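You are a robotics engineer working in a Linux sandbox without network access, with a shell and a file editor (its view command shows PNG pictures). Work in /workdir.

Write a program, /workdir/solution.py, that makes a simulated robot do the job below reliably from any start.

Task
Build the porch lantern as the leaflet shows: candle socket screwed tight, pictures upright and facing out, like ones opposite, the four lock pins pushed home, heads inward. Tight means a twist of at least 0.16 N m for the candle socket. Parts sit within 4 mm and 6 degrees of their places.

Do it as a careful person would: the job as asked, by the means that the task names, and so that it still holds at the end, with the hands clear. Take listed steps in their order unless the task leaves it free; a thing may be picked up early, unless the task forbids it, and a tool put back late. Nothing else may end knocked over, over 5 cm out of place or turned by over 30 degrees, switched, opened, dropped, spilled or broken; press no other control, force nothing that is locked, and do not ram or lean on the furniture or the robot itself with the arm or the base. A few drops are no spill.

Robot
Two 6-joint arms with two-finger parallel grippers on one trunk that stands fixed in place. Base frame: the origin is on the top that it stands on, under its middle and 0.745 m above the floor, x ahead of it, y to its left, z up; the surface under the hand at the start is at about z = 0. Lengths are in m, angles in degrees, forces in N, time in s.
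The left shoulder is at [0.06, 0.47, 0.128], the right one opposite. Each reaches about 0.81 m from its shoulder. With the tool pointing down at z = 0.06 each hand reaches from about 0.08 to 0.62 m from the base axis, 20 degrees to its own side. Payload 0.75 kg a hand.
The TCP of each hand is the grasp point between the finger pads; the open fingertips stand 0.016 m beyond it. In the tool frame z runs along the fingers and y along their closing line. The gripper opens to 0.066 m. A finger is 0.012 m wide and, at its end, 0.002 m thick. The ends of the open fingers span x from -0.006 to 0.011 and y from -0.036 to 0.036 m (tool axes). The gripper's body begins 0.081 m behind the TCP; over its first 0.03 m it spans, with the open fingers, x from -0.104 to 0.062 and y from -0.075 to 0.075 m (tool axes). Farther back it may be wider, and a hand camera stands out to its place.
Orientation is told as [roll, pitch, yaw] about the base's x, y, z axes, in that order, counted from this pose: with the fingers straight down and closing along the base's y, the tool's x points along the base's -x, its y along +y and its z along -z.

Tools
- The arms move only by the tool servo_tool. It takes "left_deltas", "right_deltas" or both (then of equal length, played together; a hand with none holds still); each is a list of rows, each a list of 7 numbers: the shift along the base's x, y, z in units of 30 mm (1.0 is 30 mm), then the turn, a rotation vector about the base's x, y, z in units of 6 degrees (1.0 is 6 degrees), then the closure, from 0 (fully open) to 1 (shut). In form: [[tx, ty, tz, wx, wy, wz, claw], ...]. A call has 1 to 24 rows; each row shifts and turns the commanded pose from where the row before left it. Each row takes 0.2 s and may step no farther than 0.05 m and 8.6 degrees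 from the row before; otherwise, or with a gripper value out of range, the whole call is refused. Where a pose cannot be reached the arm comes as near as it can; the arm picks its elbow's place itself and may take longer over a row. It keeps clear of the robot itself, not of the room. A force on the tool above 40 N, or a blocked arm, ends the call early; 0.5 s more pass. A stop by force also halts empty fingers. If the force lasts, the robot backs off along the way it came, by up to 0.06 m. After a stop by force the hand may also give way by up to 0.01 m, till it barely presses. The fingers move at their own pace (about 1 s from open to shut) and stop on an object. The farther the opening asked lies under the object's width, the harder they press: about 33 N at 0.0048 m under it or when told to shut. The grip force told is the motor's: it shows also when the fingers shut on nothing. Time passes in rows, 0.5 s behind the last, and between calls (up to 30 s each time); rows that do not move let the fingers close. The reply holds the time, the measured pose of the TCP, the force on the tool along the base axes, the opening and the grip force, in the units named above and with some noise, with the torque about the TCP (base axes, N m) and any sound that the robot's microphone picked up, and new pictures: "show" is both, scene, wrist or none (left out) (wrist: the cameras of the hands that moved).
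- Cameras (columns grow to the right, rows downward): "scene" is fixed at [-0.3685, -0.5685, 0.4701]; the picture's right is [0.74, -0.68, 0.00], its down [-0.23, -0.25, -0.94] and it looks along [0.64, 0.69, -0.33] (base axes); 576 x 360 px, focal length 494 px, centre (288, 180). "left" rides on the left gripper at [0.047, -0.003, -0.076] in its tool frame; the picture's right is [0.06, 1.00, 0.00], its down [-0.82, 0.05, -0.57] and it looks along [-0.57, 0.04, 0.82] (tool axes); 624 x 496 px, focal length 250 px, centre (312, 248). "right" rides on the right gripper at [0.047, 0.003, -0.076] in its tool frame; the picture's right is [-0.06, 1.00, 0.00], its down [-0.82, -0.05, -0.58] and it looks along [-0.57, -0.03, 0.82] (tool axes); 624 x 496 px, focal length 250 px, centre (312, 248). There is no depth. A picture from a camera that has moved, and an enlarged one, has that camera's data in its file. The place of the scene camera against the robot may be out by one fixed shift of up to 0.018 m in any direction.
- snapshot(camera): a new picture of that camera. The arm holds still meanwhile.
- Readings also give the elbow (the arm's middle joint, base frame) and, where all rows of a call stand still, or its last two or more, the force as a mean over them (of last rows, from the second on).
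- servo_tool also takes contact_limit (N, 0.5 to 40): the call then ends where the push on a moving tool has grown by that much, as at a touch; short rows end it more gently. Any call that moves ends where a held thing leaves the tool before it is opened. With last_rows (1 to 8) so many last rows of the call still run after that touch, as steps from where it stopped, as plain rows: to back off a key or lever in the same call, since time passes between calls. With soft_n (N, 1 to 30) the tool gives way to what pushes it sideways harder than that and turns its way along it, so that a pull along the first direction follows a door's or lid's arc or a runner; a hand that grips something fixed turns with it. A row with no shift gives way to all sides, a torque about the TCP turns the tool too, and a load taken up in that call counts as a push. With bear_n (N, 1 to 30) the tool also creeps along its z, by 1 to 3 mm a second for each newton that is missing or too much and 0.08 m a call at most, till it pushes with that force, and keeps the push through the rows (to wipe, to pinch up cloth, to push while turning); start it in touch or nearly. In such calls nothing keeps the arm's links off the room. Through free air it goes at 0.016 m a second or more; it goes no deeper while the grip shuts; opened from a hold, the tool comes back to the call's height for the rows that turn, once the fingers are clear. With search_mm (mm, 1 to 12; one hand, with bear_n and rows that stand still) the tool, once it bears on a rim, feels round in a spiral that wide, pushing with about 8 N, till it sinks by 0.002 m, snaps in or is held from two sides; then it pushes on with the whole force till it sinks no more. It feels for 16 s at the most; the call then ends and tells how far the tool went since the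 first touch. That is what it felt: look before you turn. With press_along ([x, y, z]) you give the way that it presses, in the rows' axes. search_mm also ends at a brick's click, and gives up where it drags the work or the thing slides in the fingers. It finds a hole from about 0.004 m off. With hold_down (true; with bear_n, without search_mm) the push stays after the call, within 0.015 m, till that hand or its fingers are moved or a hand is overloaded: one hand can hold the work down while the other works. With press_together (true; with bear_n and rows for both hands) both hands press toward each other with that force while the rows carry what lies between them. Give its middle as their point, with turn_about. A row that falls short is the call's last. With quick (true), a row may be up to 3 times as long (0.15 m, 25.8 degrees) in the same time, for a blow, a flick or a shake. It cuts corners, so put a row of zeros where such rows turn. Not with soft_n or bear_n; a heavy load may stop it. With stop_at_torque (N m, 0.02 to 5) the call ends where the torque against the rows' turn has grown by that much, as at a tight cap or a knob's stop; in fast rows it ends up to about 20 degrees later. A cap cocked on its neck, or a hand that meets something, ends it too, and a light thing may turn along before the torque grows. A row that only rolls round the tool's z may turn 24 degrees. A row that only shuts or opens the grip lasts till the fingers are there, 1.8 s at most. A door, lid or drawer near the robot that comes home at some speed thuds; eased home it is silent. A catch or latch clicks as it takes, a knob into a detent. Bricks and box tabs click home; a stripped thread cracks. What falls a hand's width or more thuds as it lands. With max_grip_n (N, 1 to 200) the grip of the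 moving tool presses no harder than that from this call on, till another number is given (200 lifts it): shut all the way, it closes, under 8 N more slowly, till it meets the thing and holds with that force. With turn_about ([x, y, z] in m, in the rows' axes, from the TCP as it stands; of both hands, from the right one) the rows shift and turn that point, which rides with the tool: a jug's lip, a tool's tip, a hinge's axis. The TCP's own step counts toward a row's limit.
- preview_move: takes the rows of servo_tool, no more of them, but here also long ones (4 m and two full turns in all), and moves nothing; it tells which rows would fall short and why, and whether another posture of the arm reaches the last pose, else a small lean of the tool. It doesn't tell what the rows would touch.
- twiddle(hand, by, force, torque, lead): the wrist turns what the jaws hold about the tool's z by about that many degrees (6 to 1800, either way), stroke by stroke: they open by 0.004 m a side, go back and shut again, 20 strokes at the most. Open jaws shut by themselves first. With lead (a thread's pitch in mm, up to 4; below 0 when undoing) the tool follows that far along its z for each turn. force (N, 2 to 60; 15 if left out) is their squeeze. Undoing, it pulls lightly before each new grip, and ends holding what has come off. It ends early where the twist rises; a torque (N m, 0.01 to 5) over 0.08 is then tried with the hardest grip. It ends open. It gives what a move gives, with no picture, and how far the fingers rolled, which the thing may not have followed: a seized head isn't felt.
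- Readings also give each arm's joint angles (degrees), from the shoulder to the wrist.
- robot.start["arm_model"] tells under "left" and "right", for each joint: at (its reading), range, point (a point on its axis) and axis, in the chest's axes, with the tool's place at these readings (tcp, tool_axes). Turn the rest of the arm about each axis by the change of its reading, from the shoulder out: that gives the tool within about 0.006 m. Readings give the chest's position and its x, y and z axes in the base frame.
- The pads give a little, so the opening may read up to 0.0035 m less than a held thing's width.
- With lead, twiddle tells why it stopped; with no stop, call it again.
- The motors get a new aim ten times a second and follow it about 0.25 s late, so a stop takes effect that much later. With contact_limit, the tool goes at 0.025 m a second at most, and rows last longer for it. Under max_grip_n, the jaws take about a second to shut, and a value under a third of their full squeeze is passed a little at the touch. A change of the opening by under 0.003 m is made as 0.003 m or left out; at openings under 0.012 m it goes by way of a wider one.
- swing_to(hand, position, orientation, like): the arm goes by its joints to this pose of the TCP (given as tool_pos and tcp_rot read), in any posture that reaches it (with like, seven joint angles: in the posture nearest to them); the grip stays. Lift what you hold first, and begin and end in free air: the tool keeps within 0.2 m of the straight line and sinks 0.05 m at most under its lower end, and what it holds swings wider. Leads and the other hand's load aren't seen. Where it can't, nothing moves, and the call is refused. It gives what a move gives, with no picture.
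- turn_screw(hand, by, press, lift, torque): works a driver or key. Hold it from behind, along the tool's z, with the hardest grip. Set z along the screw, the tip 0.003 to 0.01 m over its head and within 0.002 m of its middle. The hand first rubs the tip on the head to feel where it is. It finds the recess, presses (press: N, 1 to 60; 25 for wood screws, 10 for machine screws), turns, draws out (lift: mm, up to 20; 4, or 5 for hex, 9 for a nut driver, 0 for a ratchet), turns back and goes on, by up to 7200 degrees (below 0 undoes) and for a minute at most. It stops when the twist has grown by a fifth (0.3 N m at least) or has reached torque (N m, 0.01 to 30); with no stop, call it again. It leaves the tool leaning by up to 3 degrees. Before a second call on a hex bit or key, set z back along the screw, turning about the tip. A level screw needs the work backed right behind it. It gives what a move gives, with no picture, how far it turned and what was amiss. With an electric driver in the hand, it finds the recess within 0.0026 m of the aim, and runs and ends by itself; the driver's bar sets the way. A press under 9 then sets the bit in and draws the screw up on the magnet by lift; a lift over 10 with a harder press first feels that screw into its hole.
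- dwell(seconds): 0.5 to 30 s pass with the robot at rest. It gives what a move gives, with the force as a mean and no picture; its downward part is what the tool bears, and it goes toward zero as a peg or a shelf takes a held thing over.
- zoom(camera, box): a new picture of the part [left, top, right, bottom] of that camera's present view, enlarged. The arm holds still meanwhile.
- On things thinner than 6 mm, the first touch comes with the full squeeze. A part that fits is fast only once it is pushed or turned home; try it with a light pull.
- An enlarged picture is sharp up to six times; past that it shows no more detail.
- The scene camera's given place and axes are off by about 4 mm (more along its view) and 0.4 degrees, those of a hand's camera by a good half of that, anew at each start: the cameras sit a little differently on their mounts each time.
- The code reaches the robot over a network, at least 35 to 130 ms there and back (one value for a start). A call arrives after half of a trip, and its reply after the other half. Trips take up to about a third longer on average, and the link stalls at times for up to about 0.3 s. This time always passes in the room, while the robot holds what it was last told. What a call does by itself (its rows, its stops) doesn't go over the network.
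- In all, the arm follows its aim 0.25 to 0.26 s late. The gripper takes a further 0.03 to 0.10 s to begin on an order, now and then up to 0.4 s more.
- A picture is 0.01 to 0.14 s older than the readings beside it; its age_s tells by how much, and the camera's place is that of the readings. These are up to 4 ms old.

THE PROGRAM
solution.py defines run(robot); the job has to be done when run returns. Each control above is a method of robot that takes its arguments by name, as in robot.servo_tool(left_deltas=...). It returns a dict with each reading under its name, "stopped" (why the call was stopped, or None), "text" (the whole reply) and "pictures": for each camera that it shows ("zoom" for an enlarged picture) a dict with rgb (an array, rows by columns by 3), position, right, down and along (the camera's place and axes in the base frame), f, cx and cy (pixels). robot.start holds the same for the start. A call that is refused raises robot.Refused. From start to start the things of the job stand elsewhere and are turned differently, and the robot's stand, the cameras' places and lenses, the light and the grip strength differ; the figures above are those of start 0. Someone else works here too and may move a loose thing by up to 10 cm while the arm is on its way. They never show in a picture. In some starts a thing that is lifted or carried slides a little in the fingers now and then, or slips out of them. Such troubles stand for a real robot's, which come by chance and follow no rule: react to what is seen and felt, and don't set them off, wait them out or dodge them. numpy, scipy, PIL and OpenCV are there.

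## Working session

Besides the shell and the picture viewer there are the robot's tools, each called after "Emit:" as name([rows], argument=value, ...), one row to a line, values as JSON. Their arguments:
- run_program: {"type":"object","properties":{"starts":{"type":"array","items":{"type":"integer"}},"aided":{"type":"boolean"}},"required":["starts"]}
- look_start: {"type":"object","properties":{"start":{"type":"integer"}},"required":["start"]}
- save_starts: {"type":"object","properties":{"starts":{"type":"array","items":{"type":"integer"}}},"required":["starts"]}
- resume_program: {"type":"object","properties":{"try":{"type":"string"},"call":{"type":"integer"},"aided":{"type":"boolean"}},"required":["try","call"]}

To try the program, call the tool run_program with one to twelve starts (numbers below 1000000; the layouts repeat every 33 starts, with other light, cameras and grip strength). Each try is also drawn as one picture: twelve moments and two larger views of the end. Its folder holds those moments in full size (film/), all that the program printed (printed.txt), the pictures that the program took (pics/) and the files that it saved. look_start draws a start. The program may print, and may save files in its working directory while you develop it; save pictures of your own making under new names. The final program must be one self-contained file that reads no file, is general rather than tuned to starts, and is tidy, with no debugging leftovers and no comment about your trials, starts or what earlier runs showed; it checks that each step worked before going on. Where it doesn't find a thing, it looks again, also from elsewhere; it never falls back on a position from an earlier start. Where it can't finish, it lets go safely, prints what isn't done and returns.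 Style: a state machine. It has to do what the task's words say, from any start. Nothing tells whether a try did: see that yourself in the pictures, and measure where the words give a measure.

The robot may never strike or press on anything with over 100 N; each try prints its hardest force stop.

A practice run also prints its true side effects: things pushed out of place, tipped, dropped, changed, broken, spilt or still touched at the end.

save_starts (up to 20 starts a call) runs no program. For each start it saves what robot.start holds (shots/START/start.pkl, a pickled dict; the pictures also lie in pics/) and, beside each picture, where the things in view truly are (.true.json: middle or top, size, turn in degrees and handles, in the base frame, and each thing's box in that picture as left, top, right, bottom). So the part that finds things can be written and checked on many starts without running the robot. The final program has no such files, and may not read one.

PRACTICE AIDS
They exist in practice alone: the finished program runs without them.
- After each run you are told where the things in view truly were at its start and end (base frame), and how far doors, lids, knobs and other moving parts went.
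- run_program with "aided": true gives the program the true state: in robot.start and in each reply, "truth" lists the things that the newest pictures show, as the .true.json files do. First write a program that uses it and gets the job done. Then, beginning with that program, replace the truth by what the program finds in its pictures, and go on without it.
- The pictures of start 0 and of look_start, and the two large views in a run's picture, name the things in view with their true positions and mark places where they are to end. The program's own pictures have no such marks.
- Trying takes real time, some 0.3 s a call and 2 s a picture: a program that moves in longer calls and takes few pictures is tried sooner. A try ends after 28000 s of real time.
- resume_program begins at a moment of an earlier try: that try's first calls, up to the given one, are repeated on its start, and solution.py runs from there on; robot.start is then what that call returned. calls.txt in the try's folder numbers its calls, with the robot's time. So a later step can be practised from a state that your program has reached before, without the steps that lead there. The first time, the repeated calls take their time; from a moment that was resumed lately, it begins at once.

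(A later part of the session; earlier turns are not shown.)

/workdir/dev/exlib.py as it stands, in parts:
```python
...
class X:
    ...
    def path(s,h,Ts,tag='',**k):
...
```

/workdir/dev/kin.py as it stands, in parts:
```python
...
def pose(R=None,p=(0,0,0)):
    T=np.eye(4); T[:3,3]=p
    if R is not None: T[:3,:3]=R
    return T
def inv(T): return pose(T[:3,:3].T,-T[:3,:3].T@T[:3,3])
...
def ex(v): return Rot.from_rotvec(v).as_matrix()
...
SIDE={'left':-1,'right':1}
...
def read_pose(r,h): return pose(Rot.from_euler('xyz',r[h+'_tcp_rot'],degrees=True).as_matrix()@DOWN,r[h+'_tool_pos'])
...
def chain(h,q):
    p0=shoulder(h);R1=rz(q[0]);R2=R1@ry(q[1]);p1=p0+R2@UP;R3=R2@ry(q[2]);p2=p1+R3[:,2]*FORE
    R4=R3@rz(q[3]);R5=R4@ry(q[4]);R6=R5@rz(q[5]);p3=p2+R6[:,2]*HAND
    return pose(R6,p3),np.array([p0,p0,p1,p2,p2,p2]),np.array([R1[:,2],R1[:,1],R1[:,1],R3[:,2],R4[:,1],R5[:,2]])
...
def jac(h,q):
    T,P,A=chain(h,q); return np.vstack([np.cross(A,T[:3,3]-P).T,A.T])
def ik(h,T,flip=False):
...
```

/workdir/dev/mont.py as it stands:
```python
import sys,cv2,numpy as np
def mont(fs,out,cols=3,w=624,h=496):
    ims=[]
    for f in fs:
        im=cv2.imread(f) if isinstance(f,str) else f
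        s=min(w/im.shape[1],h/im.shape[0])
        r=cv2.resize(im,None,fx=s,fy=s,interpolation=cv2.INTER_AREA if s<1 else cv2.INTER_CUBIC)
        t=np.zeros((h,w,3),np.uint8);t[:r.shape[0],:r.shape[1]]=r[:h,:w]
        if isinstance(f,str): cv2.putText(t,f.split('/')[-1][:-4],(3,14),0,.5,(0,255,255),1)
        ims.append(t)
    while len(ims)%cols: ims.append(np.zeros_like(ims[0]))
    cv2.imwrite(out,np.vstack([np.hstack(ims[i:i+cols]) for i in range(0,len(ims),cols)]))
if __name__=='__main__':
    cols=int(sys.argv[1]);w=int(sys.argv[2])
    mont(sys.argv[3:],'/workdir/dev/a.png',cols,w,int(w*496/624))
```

Emit:
run_program(starts=[0])

```text
start 0: the program ran to its end; ended at 85 s after 55 calls; force stops 0; side effects: la panel0 is still touched; picture: runs/011_start0/film.png
truly, at the start (base frame, m): lantern base middle [0.323, 0.031, 0.021], turned -172.0 degrees; battery candle middle [0.212, 0.184, 0.037], turned -67.0 degrees; grooved post middle [0.375, 0.288, 0.105], turned -97.0 degrees; grooved post middle [0.439, 0.279, 0.105], turned -7.0 degrees; lock pin middle [0.278, 0.213, 0.008], turned -67.0 degrees; grooved post middle [0.367, 0.223, 0.105], turned -97.0 degrees; lock pin middle [0.135, -0.042, 0.008], turned -109.0 degrees; grooved post middle [0.431, 0.215, 0.105], turned -7.0 degrees; lock pin middle [0.498, 0.079, 0.008], turned -117.0 degrees; maple panel middle [0.253, -0.234, 0.078], turned -73.0 degrees; pine panel middle [0.288, -0.223, 0.078], turned -73.0 degrees; maple panel middle [0.379, -0.196, 0.078], turned -73.0 degrees; pine panel middle [0.33, -0.211, 0.078], turned -73.0 degrees; lantern frame middle [0.376, 0.449, 0.022], turned 135.0 degrees; candle socket middle [0.563, -0.222, 0.015], turned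 157.0 degrees; panel holder middle [0.313, -0.216, 0.013], turned -73.0 degrees
truly, at the end (base frame, m): lantern base middle [0.323, 0.031, 0.021], turned -172.0 degrees; battery candle middle [0.212, 0.184, 0.037], turned -67.0 degrees; grooved post middle [0.375, 0.288, 0.105], turned -97.0 degrees; lock pin middle [0.149, 0.308, 0.008], turned -122.0 degrees; grooved post middle [0.439, 0.279, 0.105], turned -7.0 degrees; lock pin middle [0.278, 0.213, 0.008], turned -67.0 degrees; grooved post middle [0.366, 0.223, 0.105], turned -97.0 degrees; lock pin middle [0.135, -0.042, 0.008], turned -109.0 degrees; grooved post middle [0.431, 0.215, 0.105], turned -7.0 degrees; lock pin middle [0.498, 0.079, 0.008], turned -117.0 degrees; maple panel middle [0.28, -0.098, 0.242], turned 1.0 degrees; pine panel middle [0.289, -0.223, 0.077], turned -73.0 degrees; maple panel middle [0.382, -0.195, 0.077], turned -73.0 degrees; pine panel middle [0.331, -0.21, 0.077], turned -73.0 degrees; lantern frame middle [0.376, 0.449, 0.022], turned 135.0 degrees; candle socket middle [0.563, -0.222, 0.015], turned 157.0 degrees
grip 0.042 0.2
pre err [-1.1  3.  -0.7] [0.1  0.04 0.23] [0.4, -2.2, 5.8] 0.042 0.0
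grasp err [-1.1  3.6 -3.4] [0.52 0.13 0.47] [0.0, -1.0, 4.2] 0.042 0.0
  settle err [-2.3  2.7 -5.1] [0.35 0.66 0.16] [-4.5, 4.4, -1.7] 0.042 0.1
  settle err [-0.8  1.1 -1.6] [ 0.42  0.13 -0.07] [-3.5, 3.8, -5.0] 0.042 0.0
  settle err [ 1.  -2.2  2.1] [-0.31 -0.11 -0.01] [-1.8, 0.5, -2.7] 0.042 0.1
  settle err [ 3.  -0.9  2.1] [-0.33 -0.63 -0.16] [5.8, -6.4, -0.7] 0.042 0.1
grip 0.0211 32.4
lift err [ 0.6 -2.  -0.2] [-0.26  0.2  -0.09] [0.8, -0.3, -6.4] 0.0211 32.9
hover err [-0.5  2.6  1.3] [ 0.19 -0.39  0.43] [0.4, -1.5, 4.3] 0.0211 32.7
  settle err [ 0.2  1.4 -2.2] [ 0.46 -0.06  0.12] [0.4, -1.5, 5.6] 0.0211 32.9
  settle err [-1.2  1.1 -2.1] [ 0.36  0.36 -0.16] [2.2, -2.3, -4.4] 0.0211 33.7
  settle err [ 0.4 -0.2 -0.8] [-0.1   0.05 -0.18] [0.6, -1.6, -3.9] 0.0211 33.6
  settle err [ 0.1  0.2 -0.6] [ 0.02  0.13 -0.05] [0.9, -0.4, -6.1] 0.0211 31.9
down err [ 0.9 -1.2  1.4] [-0.12 -0.56 -0.1 ] [2.1, -1.6, 4.8] 0.0211 33.4
grip 0.0399 0.0
back err [ 0.1 -1.2  0.9] [-0.12 -0.04 -0.56] [1.1, 0.1, -6.2] 0.0399 0.1
grip 0.0299 0.0
panel err [-0.5 -2.5 -0.7] [0.06 0.33 0.11] [1.0, -0.2, 4.0] 0.0299 0.0
  settle err [-1.2 -0.  -1.9] [0.16 0.31 0.05] [-4.1, -4.8, 0.4] 0.0299 0.0
  settle err [-0.4  0.  -0.6] [-0.17  0.11  0.07] [-0.7, -0.5, -6.3] 0.0299 0.0
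  settle err [-0.2  0.3  0. ] [-0.14  0.04 -0.05] [2.3, 2.5, -3.5] 0.0299 0.1
grip 0.0039 33.1
lift err [ 1.1 -1.7 -0.4] [-0.52 -0.02  0.37] [0.7, 1.9, -5.9] 0.0037 32.9
lift err [-0.8 -0.3  1.1] [-0.15  0.03 -0.03] [-5.0, -5.5, -5.4] 0.0037 33.4
```

```bash
cd /workdir; cat > dev/lag.py <<'E'
import sys,pickle,glob; sys.path.insert(0,'dev')
from kin import *
from scipy.optimize import least_squares
np.set_printoptions(precision=2,suppress=True,linewidth=220)
st=pickle.load(open('shots/0/start.pkl','rb'))
def grav(h,q):
    T,P,A=chain(h,q);w=P[3]
    ms=[(.8,(P[0]+P[2])/2),(.6,(P[2]+w)/2),(.8,w+T[:3,2]*.09)]
    tau=np.zeros(6)
    for k,(m,c) in enumerate(ms):
        n=(2,4,6)[k];tau[:n]+=(np.cross(c-P[:n],[0,0,-9.8*m])*A[:n]).sum(1)
    return tau
for h in SIDE:
    seqs=[]
    for f in sorted(glob.glob('runs/*/log.pkl')):
        log=pickle.load(open(f,'rb'));c=read_pose(st,h);seq=[]
        for l in log:
            rows=l['args'].get(h+'_deltas')
            if not rows: continue
            Ts=[]
            for r in rows:
                c=pose(ex(np.radians(6)*np.array(r[3:6]))@c[:3,:3],c[:3,3]+.03*np.array(r[:3]));Ts.append(c)
            if np.abs(np.array(rows)[:,:6]).max()<1e-6: continue
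            seq.append((Ts,ik(h,read_pose(l['reply'],h)),f[5:8]))
        seqs.append(seq)
    # per call: joint aims, final q
    data=[[(np.array([ik(h,T) for T in Ts]),q,np.linalg.inv(jac(h,q)),grav(h,q),Ts[-1],f) for Ts,q,f in seq] for seq in seqs]
    def f(x,out=False):
        d=x[:6];res=[]
        for seq in data:
            y=ik(h,read_pose(st,h))
            for A,q,Ji,g,T,nm in seq:
                off=Ji@np.r_[x[6:9],x[9:12]]+x[12:18]*g
                for a in A: y=np.clip(y,a+off-d,a+off+d)
                e=q-y;y=y+e*x[18]
                if .3<q[4] and q[2]>.5 and (nm!='008' or len(res)%3==0) or out: res.append(np.r_[np.degrees(e),(np.linalg.inv(Ji)@e)[:3]*1e3] if out else np.degrees(e))
                elif nm=='008': res.append(np.degrees(e)*.3)
        return np.array(res) if out else np.r_[np.ravel(res),x[12:18]*10]
    s=least_squares(f,np.r_[np.radians([.3,.5,.4,.3,.3,.3]),np.zeros(12),.5],x_scale=np.r_[[.002]*18,1],loss='soft_l1',f_scale=.2,max_nfev=25)
    r=f(s.x,True)
    print(h,'d',np.degrees(s.x[:6]),'off',s.x[6:9]*1e3,np.degrees(s.x[9:12]),'sag',np.degrees(s.x[12:18]),s.x[18],'rms',np.sqrt((r**2).mean(0)),'med',np.median(np.abs(r),0)*1.48)
    print(r[-16:])
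E
python3 dev/lag.py; python3 dev/mont.py 4 468 $(ls runs/011_start0/pics/*.png | grep -v 000_ | sed -n '2p;4,7p;9,20p')
```

```text
left d [0.25 0.47 0.53 0.28 0.29 0.27] off [-0.8   1.08  4.06] [-0.1   0.4  -0.53] sag [-0.    0.11  0.13 -0.49 -1.01  0.  ] 0.827311065880542 rms [ 0.3   0.98  3.39  2.37  3.25  2.8   2.19  3.32 14.7 ] med [0.03 0.04 0.09 0.13 0.12 0.13 0.43 0.39 0.36]
[[-0.11 -0.12  0.25  0.19 -0.6  -0.32  0.23 -1.02 -0.06]
 [-0.13 -0.17 -0.02 -0.28 -0.28 -0.34 -0.69 -1.91  1.32]
 [-0.06 -0.02 -0.01 -0.27 -0.48  0.04  0.14 -2.19  0.36]
 [ 0.15 -0.15 -0.   -0.53 -0.25  0.07 -0.37 -0.71  1.24]
 [ 0.29  0.53 -1.23 -0.5   1.08 -0.14  1.01 -0.42  2.85]
 [ 0.06 -0.07  0.33  0.22 -0.5  -0.58  0.96  0.41 -0.93]
 [-0.12 -0.63  0.57  0.27 -0.44 -1.04 -1.14  0.88  1.49]
 [-0.   -0.51  0.47  0.17 -0.5  -0.76 -0.35  0.74  1.21]
 [ 0.04 -0.15  0.08  0.1  -0.06 -0.52  0.17  0.58  0.64]
 [ 0.1  -0.03  0.16 -0.09 -0.39 -0.04  0.54 -0.2  -0.51]
 [ 0.03 -0.01  0.17 -0.07 -0.47 -0.12  0.42 -0.68 -0.68]
 [-0.17 -0.46  0.4   0.4  -0.74 -0.63  0.17 -0.7   1.73]
 [-0.07 -0.38  0.31 -0.12 -0.68 -0.07 -0.34 -1.09  1.  ]
 [ 0.15 -0.11 -0.24 -0.74  0.08  0.46 -1.49 -0.68  1.98]
 [-0.09  0.13 -0.29  0.71 -0.42  0.12  0.13 -0.96 -0.48]
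 [ 0.   -0.05  0.1   1.7  -0.19 -1.07 -1.55  0.42 -2.15]]
right d [-0.46  0.78  0.38  0.56  0.45  0.71] off [-2.05  2.15  4.82] [0.08 0.13 0.99] sag [-0.    0.07  0.13 -1.34 -1.62  0.  ] 1.1360215689277617 rms [0.34 0.37 0.45 0.4  0.6  0.46 1.37 1.66 1.8 ] med [0.19 0.12 0.06 0.13 0.25 0.37 0.74 1.   0.84]
[[-0.76 -0.02  0.02  0.13  0.12  0.04 -0.24 -2.78 -0.27]
 [ 0.17 -0.47  0.11 -0.29 -0.51 -0.25 -0.01 -0.22  2.2 ]
 [-0.88  0.05 -0.77  1.38  1.01 -1.51 -1.16  0.3   4.64]
 [-0.14  0.15  0.59  0.51 -0.09 -0.77  0.67 -2.78 -5.63]
 [ 0.35  0.38 -0.01  0.06  0.37 -0.26 -3.74  2.43 -3.17]
 [-1.42 -0.73 -0.29  1.08  1.74 -0.76 -2.31 -6.68  2.67]
 [-0.36  0.68 -0.71  0.77  1.72 -0.51 -2.09 -0.25  0.77]
 [-0.87  0.55 -0.45  0.08  1.17 -0.32  1.85 -3.54 -0.69]
 [-0.95  0.15  0.1   0.33  0.98 -0.19  0.07 -4.72 -1.25]
 [-0.86  0.02 -0.41  0.27  0.67 -0.1   2.71 -2.23  2.04]
 [-0.37  0.22 -0.01 -0.08  1.14  0.2  -1.51 -3.73 -1.43]
 [-0.57  0.35 -0.7  -0.02  1.75  0.2   0.1  -3.46  1.48]
 [-0.83  0.34 -0.32  0.42  1.51  0.72 -0.14 -4.27 -0.32]
 [ 0.24 -0.23  0.83 -0.02 -0.13  1.2  -2.21 -0.88 -2.89]
 [-0.23  0.25 -0.32  1.16  0.64 -0.37 -2.3   0.62 -0.23]
 [ 0.05  1.92 -2.88 -0.66  2.73  0.2   1.44 -1.28 -1.16]]
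```

View /workdir/dev/a.png

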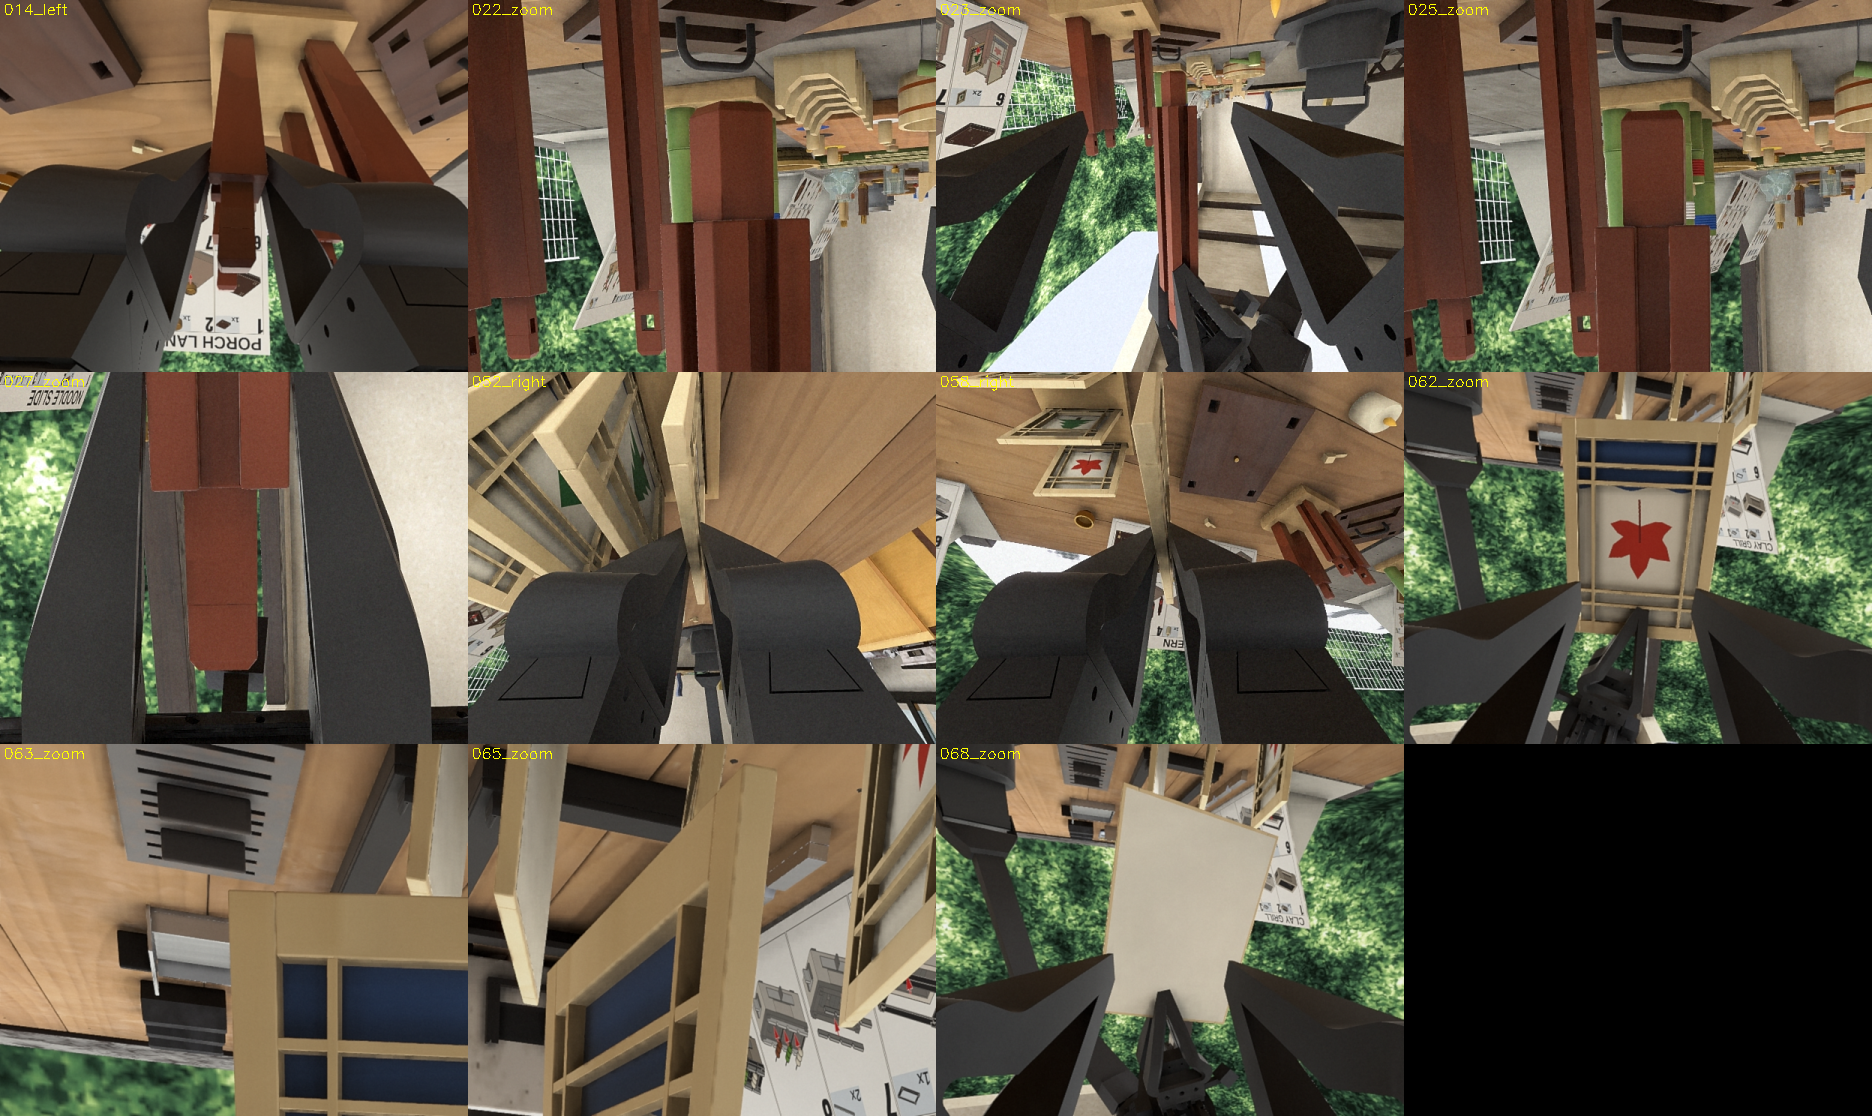

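```bash
cd /workdir; ls; ls dev; cat dev/kin.py
```

```text
dev
pics
runs
shots
solution.py
start0
a.png
b.png
b1.py
c1.py
cal0.pkl
e1.py
e2.py
e3.py
e4.py
ex2.py
exlib.py
fit0.py
fr.py
kin.py
lag.py
lay0.png
lay1.png
layouts.py
mont.py
reach.py
rect.py
truth.py
vis0.py
import numpy as np
from scipy.spatial.transform import Rotation as Rot
def rx(a): c,s=np.cos(a),np.sin(a); return np.array([[1,0,0],[0,c,-s],[0,s,c]])
def ry(a): c,s=np.cos(a),np.sin(a); return np.array([[c,0,s],[0,1,0],[-s,0,c]])
def rz(a): c,s=np.cos(a),np.sin(a); return np.array([[c,-s,0],[s,c,0],[0,0,1]])
def pose(R=None,p=(0,0,0)):
    T=np.eye(4); T[:3,3]=p
    if R is not None: T[:3,:3]=R
    return T
def inv(T): return pose(T[:3,:3].T,-T[:3,:3].T@T[:3,3])
def rv(R): return Rot.from_matrix(R[:3,:3]).as_rotvec()
def ex(v): return Rot.from_rotvec(v).as_matrix()
DOWN=np.diag([-1.,1,-1])
SIDE={'left':-1,'right':1}
UP=np.array([.06,0,.3]);FORE=.3;HAND=.1997
LO=np.radians([-175,-104,2,-175,-105,-175]);HI=np.radians([175,70,178,175,126,175])
def shoulder(h): return np.array([.06,-.47*SIDE[h],.128])
def read_pose(r,h): return pose(Rot.from_euler('xyz',r[h+'_tcp_rot'],degrees=True).as_matrix()@DOWN,r[h+'_tool_pos'])
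def read_q(r,h):
    j=np.radians(r[h+'_joint angles']);s=SIDE[h]
    return np.array([s*j[0],j[1],j[3],s*j[4],j[5],s*j[6]])
def chain(h,q):
    p0=shoulder(h);R1=rz(q[0]);R2=R1@ry(q[1]);p1=p0+R2@UP;R3=R2@ry(q[2]);p2=p1+R3[:,2]*FORE
    R4=R3@rz(q[3]);R5=R4@ry(q[4]);R6=R5@rz(q[5]);p3=p2+R6[:,2]*HAND
    return pose(R6,p3),np.array([p0,p0,p1,p2,p2,p2]),np.array([R1[:,2],R1[:,1],R1[:,1],R3[:,2],R4[:,1],R5[:,2]])
def fk(h,q): return chain(h,q)[0]
def jac(h,q):
    T,P,A=chain(h,q); return np.vstack([np.cross(A,T[:3,3]-P).T,A.T])
def ik(h,T,flip=False):
    w=T[:3,3]-HAND*T[:3,2]-shoulder(h);az=np.arctan2(w[1],w[0]);r=np.hypot(w[0],w[1]);d=np.linalg.norm(w)
    L=np.linalg.norm(UP);off=np.arctan2(UP[0],UP[2])
    c=(d*d-L*L-FORE**2)/(2*L*FORE)
    if abs(c)>1: return None
    b=np.arccos(c);a=np.arctan2(r,w[2])-np.arctan2(FORE*np.sin(b),L+FORE*np.cos(b))
    q2=a-off;q3=b+off
    M=(rz(az)@ry(q2+q3)).T@T[:3,:3];s=-1 if flip else 1
    return np.array([az,q2,q3,np.arctan2(s*M[1,2],s*M[0,2]),s*np.arccos(np.clip(M[2,2],-1,1)),np.arctan2(s*M[2,1],-s*M[2,0])])
```

```bash
cd /workdir; cat dev/exlib.py dev/ex2.py; cat dev/vis0.py; cat dev/fit0.py; cat dev/c1.py
```

```text
import pickle
np.set_printoptions(precision=4,suppress=True,linewidth=200)
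def unit(v): v=np.asarray(v,float); return v/np.linalg.norm(v)
def aim(direction,spin=0.0,ref=None):
    z=unit(direction)
    x=np.array(ref,float) if ref is not None else np.array([0,0,-1.])
    x=unit(x-z*(x@z)); return np.array([x,np.cross(z,x),z]).T@rz(np.radians(spin))
def dirv(az,tilt):
    a,t=np.radians([az,tilt]); return np.array([np.cos(a)*np.sin(t),np.sin(a)*np.sin(t),-np.cos(t)])
def tool(az,tilt,spin=0.0):
    return rz(np.radians(az))@ry(-np.radians(tilt))@DOWN@rz(np.radians(spin))
class X:
    def __init__(s,robot):
        s.r=robot;s.last=robot.start;s.cmd={h:read_pose(robot.start,h) for h in SIDE};s.claw={'left':0.,'right':0.};s.log=[]
    def call(s,name,tag='',**k):
        r=getattr(s.r,name)(**k)
        if 'left_tool_pos' in r: s.last=r
        s.log.append(dict(name=name,tag=tag,args=k,reply={a:b for a,b in r.items() if a!='pictures'},last={a:b for a,b in s.last.items() if a not in('pictures','arm_model')},cmd={h:c.copy() for h,c in s.cmd.items()},pics={c:{a:b for a,b in p.items() if a!='rgb'} for c,p in r['pictures'].items()}))
        if r['stopped']: print('STOP',tag,r['stopped'])
        return r
    def path(s,h,Ts,tag='',**k):
        rows=[]
        for T in Ts:
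            c=s.cmd[h];rows.append([*((T[:3,3]-c[:3,3])/.03),*(rv(T[:3,:3]@c[:3,:3].T)/np.radians(6)),s.claw[h]]);s.cmd[h]=T
        rows=[[float(v) for v in r] for r in rows]
        for i in range(0,len(rows),24):
            r=s.call('servo_tool',tag,**{h+'_deltas':rows[i:i+24]},**k)
            if r['stopped']: s.cmd[h]=read_pose(r,h);break
        return r
    def ok(s,h,T):
        q=ik(h,T); return q is not None and (q>LO+.02).all() and (q<HI-.02).all() and q[2]>.35
    def goto(s,h,T,tag='',**k):
        if not s.ok(h,T): print('unreachable',tag,h,T[:3,3],ik(h,T)); return None
        a,b=ik(h,s.cmd[h]),ik(h,T)
        for n in range(1,200):
            Ts=[fk(h,a+(b-a)*i/n) for i in range(n+1)]
            if all(np.linalg.norm(u[:3,3]-v[:3,3])<.04 and np.linalg.norm(rv(u[:3,:3].T@v[:3,:3]))<.14 for u,v in zip(Ts,Ts[1:])): break
        return s.path(h,Ts[1:]+[Ts[-1]]*2,tag,**k)
    def line(s,h,T,step=.02,tag='',still=1,**k):
        c=s.cmd[h];d=T[:3,3]-c[:3,3];w=rv(T[:3,:3]@c[:3,:3].T)
        n=max(1,int(np.ceil(max(np.linalg.norm(d)/step,np.linalg.norm(w)/.12))))
        return s.path(h,[pose(ex(w*i/n)@c[:3,:3],c[:3,3]+d*i/n) for i in range(1,n+1)]+[T]*still,tag,**k)
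    def grip(s,h,claw,**k):
        s.claw[h]=claw; return s.path(h,[s.cmd[h]]*2,'grip',**k)
    def snap(s,h,tag=''): return s.call('snapshot',tag,camera=h)
    def zoom(s,h,u,v,z,tag=''):
        W,H=(576,360) if h=='scene' else (624,496);w,hh=W/z,H/z
        l=float(np.clip(u-w/2,0,W-w));t=float(np.clip(v-hh/2,0,H-hh))
        return s.call('zoom',tag,camera=h,box=[l,t,l+w,t+hh])
    def save(s): pickle.dump(s.log,open('log.pkl','wb'))
CAL={'left':([.6,0,-.5,-1.8,-.7,-4.6],[-1.3,-1.1,.1],[.1,0,0],[-7.3,2.3,-2.4],[-.2,.2,0]),'right':([-1.6,0,-.4,6.7,-1.3,2.6],[3.1,3.9,.6],[.2,0,0],[-3.8,-8.1,-1.5],[.3,-.1,0])}
def _cal(h):
    o,ct,cr,bt,br=[np.array(v,float) for v in CAL[h]]
    return np.radians(o),pose(ex(np.radians(cr)),ct/1e3),pose(ex(np.radians(br)),shoulder(h)+bt/1e3)@pose(None,-shoulder(h))
def true_of(h,T):
    o,c,b=_cal(h);q=ik(h,T);return b@fk(h,q+o)@c
def read_of(h,T):
    o,c,b=_cal(h);q=ik(h,inv(b)@T@inv(c));return T if q is None else fk(h,q-o)
def campose(p):
    R=np.array([p['right'],p['down'],p['along']]).T;u,_,v=np.linalg.svd(R);return pose(u@v,p['position'])
def proj(p,C,X):
    Y=(X-C[:3,3])@C[:3,:3];return Y[...,:2]/Y[...,2:]*p['f']+[p['cx']-.5,p['cy']-.5]
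def zoom_at(x,h,P,z,tag=''):
    p=x.r.start['pictures'][h];M=inv(read_pose(x.r.start,h))@campose(p)
    u=proj(p,true_of(h,read_pose(x.last,h))@M,np.array(P,float));return x.zoom(h,u[0],u[1],z,tag)
def view(x,h,P,az,t,sp,d,z,tag='',via=.08):
    R=tool(az,t,sp);T=pose(R,np.array(P)-R[:,2]*d);U=T.copy();U[2,3]+=via
    if not x.ok(h,read_of(h,T)): print('unreach',tag,np.degrees(ik(h,T)) if ik(h,T) is not None else None);return
    if via and x.goto(h,read_of(h,U),tag) is None: return
    x.goto(h,read_of(h,T),tag)
    for k in np.atleast_1d(z): zoom_at(x,h,P,k,tag)
    if via: x.goto(h,read_of(h,U),tag)
PLAY=np.radians([.28,.6,.36,.33,.3,.28])
class Y(X):
    def __init__(s,robot):
        X.__init__(s,robot);s.play={h:np.zeros(6) for h in SIDE}
    def q(s,h): return ik(h,read_pose(s.last,h))
    def true(s,h): return true_of(h,read_pose(s.last,h))
    def follow(s,h,qs,tag='',still=1,**k):
        q0=s.q(h);p=s.play[h].copy();prev=q0;s.cmd[h]=fk(h,q0+p);Ts=[]
        for q in qs:
            d=q-prev;w=np.clip(np.abs(d)/np.radians(.12),0,1);p=p*(1-w)+w*PLAY*np.sign(d);prev=q;Ts.append(fk(h,q+p))
        r=s.path(h,Ts+Ts[-1:]*still,tag,**k);q1=s.q(h)
        moved=q1-(qs[-2] if len(qs)>3 else q0)
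        s.play[h]=np.clip(qs[-1]+p-q1,-PLAY,PLAY) if not r['stopped'] else np.zeros(6)
        return r
    def to(s,h,T,tag='',**k):
        a,b=s.q(h),ik(h,read_of(h,T))
        assert s.ok(h,fk(h,b)),(tag,np.degrees(b))
        for n in range(1,200):
            qs=[a+(b-a)*i/n for i in range(n+1)];Ts=[fk(h,q) for q in qs]
            if all(np.linalg.norm(u[:3,3]-v[:3,3])<.033 and np.linalg.norm(rv(u[:3,:3].T@v[:3,:3]))<.11 for u,v in zip(Ts,Ts[1:])): break
        return s.follow(h,qs[1:],tag,**k)
    def lin(s,h,T,step=.01,tag='',**k):
        c=s.true(h);d=T[:3,3]-c[:3,3];w=rv(T[:3,:3]@c[:3,:3].T)
        n=max(1,int(np.ceil(max(np.linalg.norm(d)/step,np.linalg.norm(w)/.1))))
        r=s.follow(h,[ik(h,read_of(h,pose(ex(w*i/n)@c[:3,:3],c[:3,3]+d*i/n))) for i in range(1,n+1)],tag,**k)
        e=s.true(h);print(tag,'err',((e[:3,3]-T[:3,3])*1e3).round(1),np.degrees(rv(e[:3,:3]@T[:3,:3].T)).round(2),r[h+'_wrist_force'],r[h+'_grip_width'],r[h+'_gripper_force'])
        return r
    def settle(s,h,T,n=4,tol=.0006):
        for i in range(n):
            if np.linalg.norm(s.true(h)[:3,3]-T[:3,3])<tol: break
            s.lin(h,T,tag='  settle')
    def width(s,h,w,**k):
        s.claw[h]=1-w/.066;s.cmd[h]=np.eye(4);r=s.path(h,[np.eye(4)]*3,'grip',**k);print('grip',r[h+'_grip_width'],r[h+'_gripper_force']);return r
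def up(T,d): U=T.copy();U[2,3]+=d;return U
def back(T,d): return T@pose(None,[0,0,-d])
def look(x,h,P,az,t,d,z,tag,sp=0):
    R=tool(az,t,sp);x.to(h,pose(R,np.array(P)-R[:,2]*d),tag);zoom_at(x,h,P,z,tag)
import numpy as np,cv2,json,pickle,glob
from kin import *
np.set_printoptions(precision=4,suppress=True,linewidth=200)
def loadpic(path):
    j=json.load(open(path[:-4]+'.json'));j['rgb']=cv2.imread(path)[:,:,::-1].copy();return j
def campose(p):
    R=np.array([p['right'],p['down'],p['along']]).T;u,_,v=np.linalg.svd(R);return pose(u@v,p['position'])
def proj(p,C,X):
    Y=(X-C[:3,3])@C[:3,:3];return Y[...,:2]/Y[...,2:]*p['f']+[p['cx']-.5,p['cy']-.5]
def loop(pts): return [(pts[i],pts[(i+1)%len(pts)]) for i in range(len(pts))]
def rect(cx,cy,a,b,z): return loop([(cx-a,cy-b,z),(cx+a,cy-b,z),(cx+a,cy+b,z),(cx-a,cy+b,z)])
def boxe(lo,hi):
    c=(np.array(lo)+hi)/2;h=(np.array(hi)-lo)/2
    return rect(c[0],c[1],h[0],h[1],lo[2])+rect(c[0],c[1],h[0],h[1],hi[2])+[((x,y,lo[2]),(x,y,hi[2])) for x in(lo[0],hi[0]) for y in(lo[1],hi[1])]
def draw(p,C,T,edges,im=None,s=2,col=(0,255,0),gain=1.):
    if im is None: im=np.clip(cv2.resize(p['rgb'][:,:,::-1],None,fx=s,fy=s,interpolation=cv2.INTER_CUBIC)*gain,0,255).astype(np.uint8)
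    E=np.array(edges,float)@T[:3,:3].T+T[:3,3]
    for e in (proj(p,C,E)+.5)*s-.5: cv2.line(im,tuple((e[0]*16).astype(int)),tuple((e[1]*16).astype(int)),col,1,cv2.LINE_AA,4)
    return im
from vis0 import *
from scipy.optimize import least_squares
def feat(rgb,s=.7):
    L=np.log(cv2.GaussianBlur(rgb.astype(np.float32),(0,0),s)+14)
    return np.dstack([L.mean(2),1.5*(L[...,0]-L[...,1]),1.5*(L[...,0]+L[...,1])/2-1.5*L[...,2]])
def planes(V):
    from scipy.spatial import ConvexHull
    return np.unique(ConvexHull(np.array(V,float)).equations.round(7),axis=0)
def boxv(lo,hi): return [(x,y,z) for x in(lo[0],hi[0]) for y in(lo[1],hi[1]) for z in(lo[2],hi[2])]
def hidden(X,eye,solids,eps=3e-4):
    h=np.zeros(len(X),bool);D=eye-X
    for P in solids:
        a=X@P[:,:3].T+P[:,3]+eps*.3;b=D@P[:,:3].T
        with np.errstate(all='ignore'): t=-a/b
        lo=np.where(b<0,t,0).max(1).clip(0);hi=np.where(b>0,t,1).min(1)
        h|=(hi-lo)*np.linalg.norm(D,axis=1)>eps
    return h
def samples(p,C,T,edges,solids,step=4):
    E=np.array(edges,float);M=inv(T)@C;uv=proj(p,M,E);n=np.clip((np.linalg.norm(uv[:,1]-uv[:,0],axis=1)/step).astype(int),1,40)
    i=np.repeat(np.arange(len(E)),n);t=np.concatenate([(np.arange(k)+1)/(k+1) for k in n])
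    X=E[i,0]+(E[i,1]-E[i,0])*t[:,None];u=proj(p,M,X);d=(uv[:,1]-uv[:,0])[i];d/=np.linalg.norm(d,axis=1)[:,None]
    H,W=p['rgb'].shape[:2]
    ok=~hidden(X,M[:3,3],solids)&(u>3).all(1)&(u[:,0]<W-4)&(u[:,1]<H-4)
    return X[ok],u[ok],np.c_[-d[ok,1],d[ok,0]],i[ok]
def search(F,u,n,R):
    s=np.arange(-R-1,R+1.01,.5);t=np.c_[n[:,1],-n[:,0]];P=0
    for k in(-1,0,1):
        q=(u[:,None]+n[:,None]*s[None,:,None]+t[:,None]*k).astype(np.float32)
        P=P+cv2.remap(F,q[...,0],q[...,1],cv2.INTER_CUBIC,borderMode=cv2.BORDER_REPLICATE)/3
    g=np.linalg.norm(P[:,2:]-P[:,:-2],axis=2);s=s[1:-1]
    pk=(g[:,1:-1]>g[:,:-2])&(g[:,1:-1]>=g[:,2:])
    sc=np.where(pk,np.minimum(g[:,1:-1],.25)*np.exp(-(s[1:-1]/R)**2),0);k=sc.argmax(1)+1;r=np.arange(len(u))
    a,b,c=g[r,k-1],g[r,k],g[r,k+1];off=s[k]+.25*(a-c)/(a-2*b+c-1e-9)
    return off,np.where(sc.max(1)>0,np.clip((b-.03)/.08,0,1),0)
def dT(T,x): return pose(ex(x[3:])@T[:3,:3],T[:3,3]+x[:3])
def refine(p,F,C,T,edges,solids,Rs=(10,6,4,3,2,2),sig=(.02,.1)):
    C0=C
    for R in Rs:
        X,u,n,ii=samples(p,C,T,edges,solids);off,w=search(F,u,n,R);X=X@T[:3,:3].T+T[:3,3];tg=u+n*off[:,None]
        def f(x):
            c=dT(C,x);return np.r_[w*((proj(p,c,X)-tg)*n).sum(1),(c[:3,3]-C0[:3,3])/sig[0],rv(c[:3,:3]@C0[:3,:3].T)/sig[1]]
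        s=least_squares(f,np.zeros(6),loss='cauchy',f_scale=R/5,x_scale=.01,max_nfev=8);C=dT(C,s.x)
    r=f(s.x*0)[:-6]
    return C,float((w*(np.abs(r)<.7*w)).mean())
def coarse(p,F,C,T,edges,solids,R=45,K=4):
    gx=cv2.Sobel(F,-1,1,0)/4;gy=cv2.Sobel(F,-1,0,1)/4
    m=np.sqrt((gx**2+gy**2).sum(2));ang=.5*np.arctan2(2*(gx*gy).sum(2),(gx**2-gy**2).sum(2))
    maps=[cv2.copyMakeBorder(cv2.GaussianBlur(cv2.dilate((np.minimum(m,.3)*np.cos(ang-k*np.pi/12)**16).astype(np.float32),np.ones((3,3))),(0,0),1.5),R,R,R,R,0) for k in range(12)]
    out=[]
    for roll in(-6,-3,0,3,6):
        ax=T[:3,3]-C[:3,3];C1=dT(C,np.r_[0,0,0,ax/np.linalg.norm(ax)*np.radians(roll)])
        X,u,n,ii=samples(p,C1,T,edges,solids);b=np.round(np.arctan2(n[:,1],n[:,0])/np.pi*12).astype(int)%12
        S=sum(maps[k][y:y+2*R+1,x:x+2*R+1] for k,(x,y) in zip(b,u.round().astype(int)))/len(u)
        for y,x in np.argwhere(S==cv2.dilate(S,np.ones((9,9)))):
            c=u.mean(0)-[p['cx'],p['cy']];a=np.r_[c,p['f']];bb=np.r_[c+[x-R,y-R],p['f']]
            out.append((S[y,x],pose(C1[:3,:3]@ex(np.cross(bb,a)/np.linalg.norm(a)/np.linalg.norm(bb)),C1[:3,3])))
    return [c for s,c in sorted(out,key=lambda o:-o[0])[:K]]
import sys; sys.path.insert(0,'dev')
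from fit0 import *
D=pickle.load(open('dev/cal0.pkl','rb'))
def grav(h,q):
    T,P,A=chain(h,q);w=P[3]
    ms=[(.8,(P[0]+P[2])/2),(.6,(P[2]+w)/2),(.8,w+T[:3,2]*.09)]
    tau=np.zeros(6)
    for k,(m,c) in enumerate(ms):
        n=(2,4,6)[k];tau[:n]+=(np.cross(c-P[:n],[0,0,-9.8*m])*A[:n]).sum(1)
    return tau
for h in SIDE:
    d=[x for x in D if x[0]==h and x[4]>.6]
    for mode in('o','oc','ocb','ocbg','ocbh','ocbgh'):
        def f(x):
            r=[]
            for _,T,Tt,cmd,_ in d:
                q=ik(h,T);dq=x[:6].copy()
                if 'g' in mode: dq+=grav(h,q)*x[18:24]
                if 'h' in mode: dq+=np.clip((ik(h,cmd)-q)/.01,-1,1)*x[24:30]
                P=fk(h,q+dq)
                if 'c' in mode: P=P@pose(ex(x[9:12]),x[6:9])
                if 'b' in mode: P=dT(pose(None,shoulder(h)),x[12:18])@pose(None,-shoulder(h))@P
                Pb=inv(Tt)@np.r_[.323,.031,.03,1]
                r+=[*((P@Pb)[:3]-[.323,.031,.03])*1e3,*np.degrees(rv(P[:3,:3]@Tt[:3,:3].T))*2]
            return np.r_[r,x[:6]/.1,x[6:9]/.003,x[9:12]/.006,x[12:15]/.005,x[15:18]/.01,x[18:24]/.02,x[24:30]/.01]
        s=least_squares(f,np.zeros(30),x_scale=.01);r=s.fun[:-30].reshape(-1,6)
        print(h,mode,'rms',np.sqrt((r**2).mean(0)).round(2),'off',np.degrees(s.x[:6]).round(1),'cam',(s.x[6:9]*1e3).round(1),np.degrees(s.x[9:12]).round(1),'b',(s.x[12:15]*1e3).round(1),np.degrees(s.x[15:18]).round(1),'g',np.degrees(s.x[18:24]).round(2),'h',np.degrees(s.x[24:]).round(2))
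    print(r.round(1))
```

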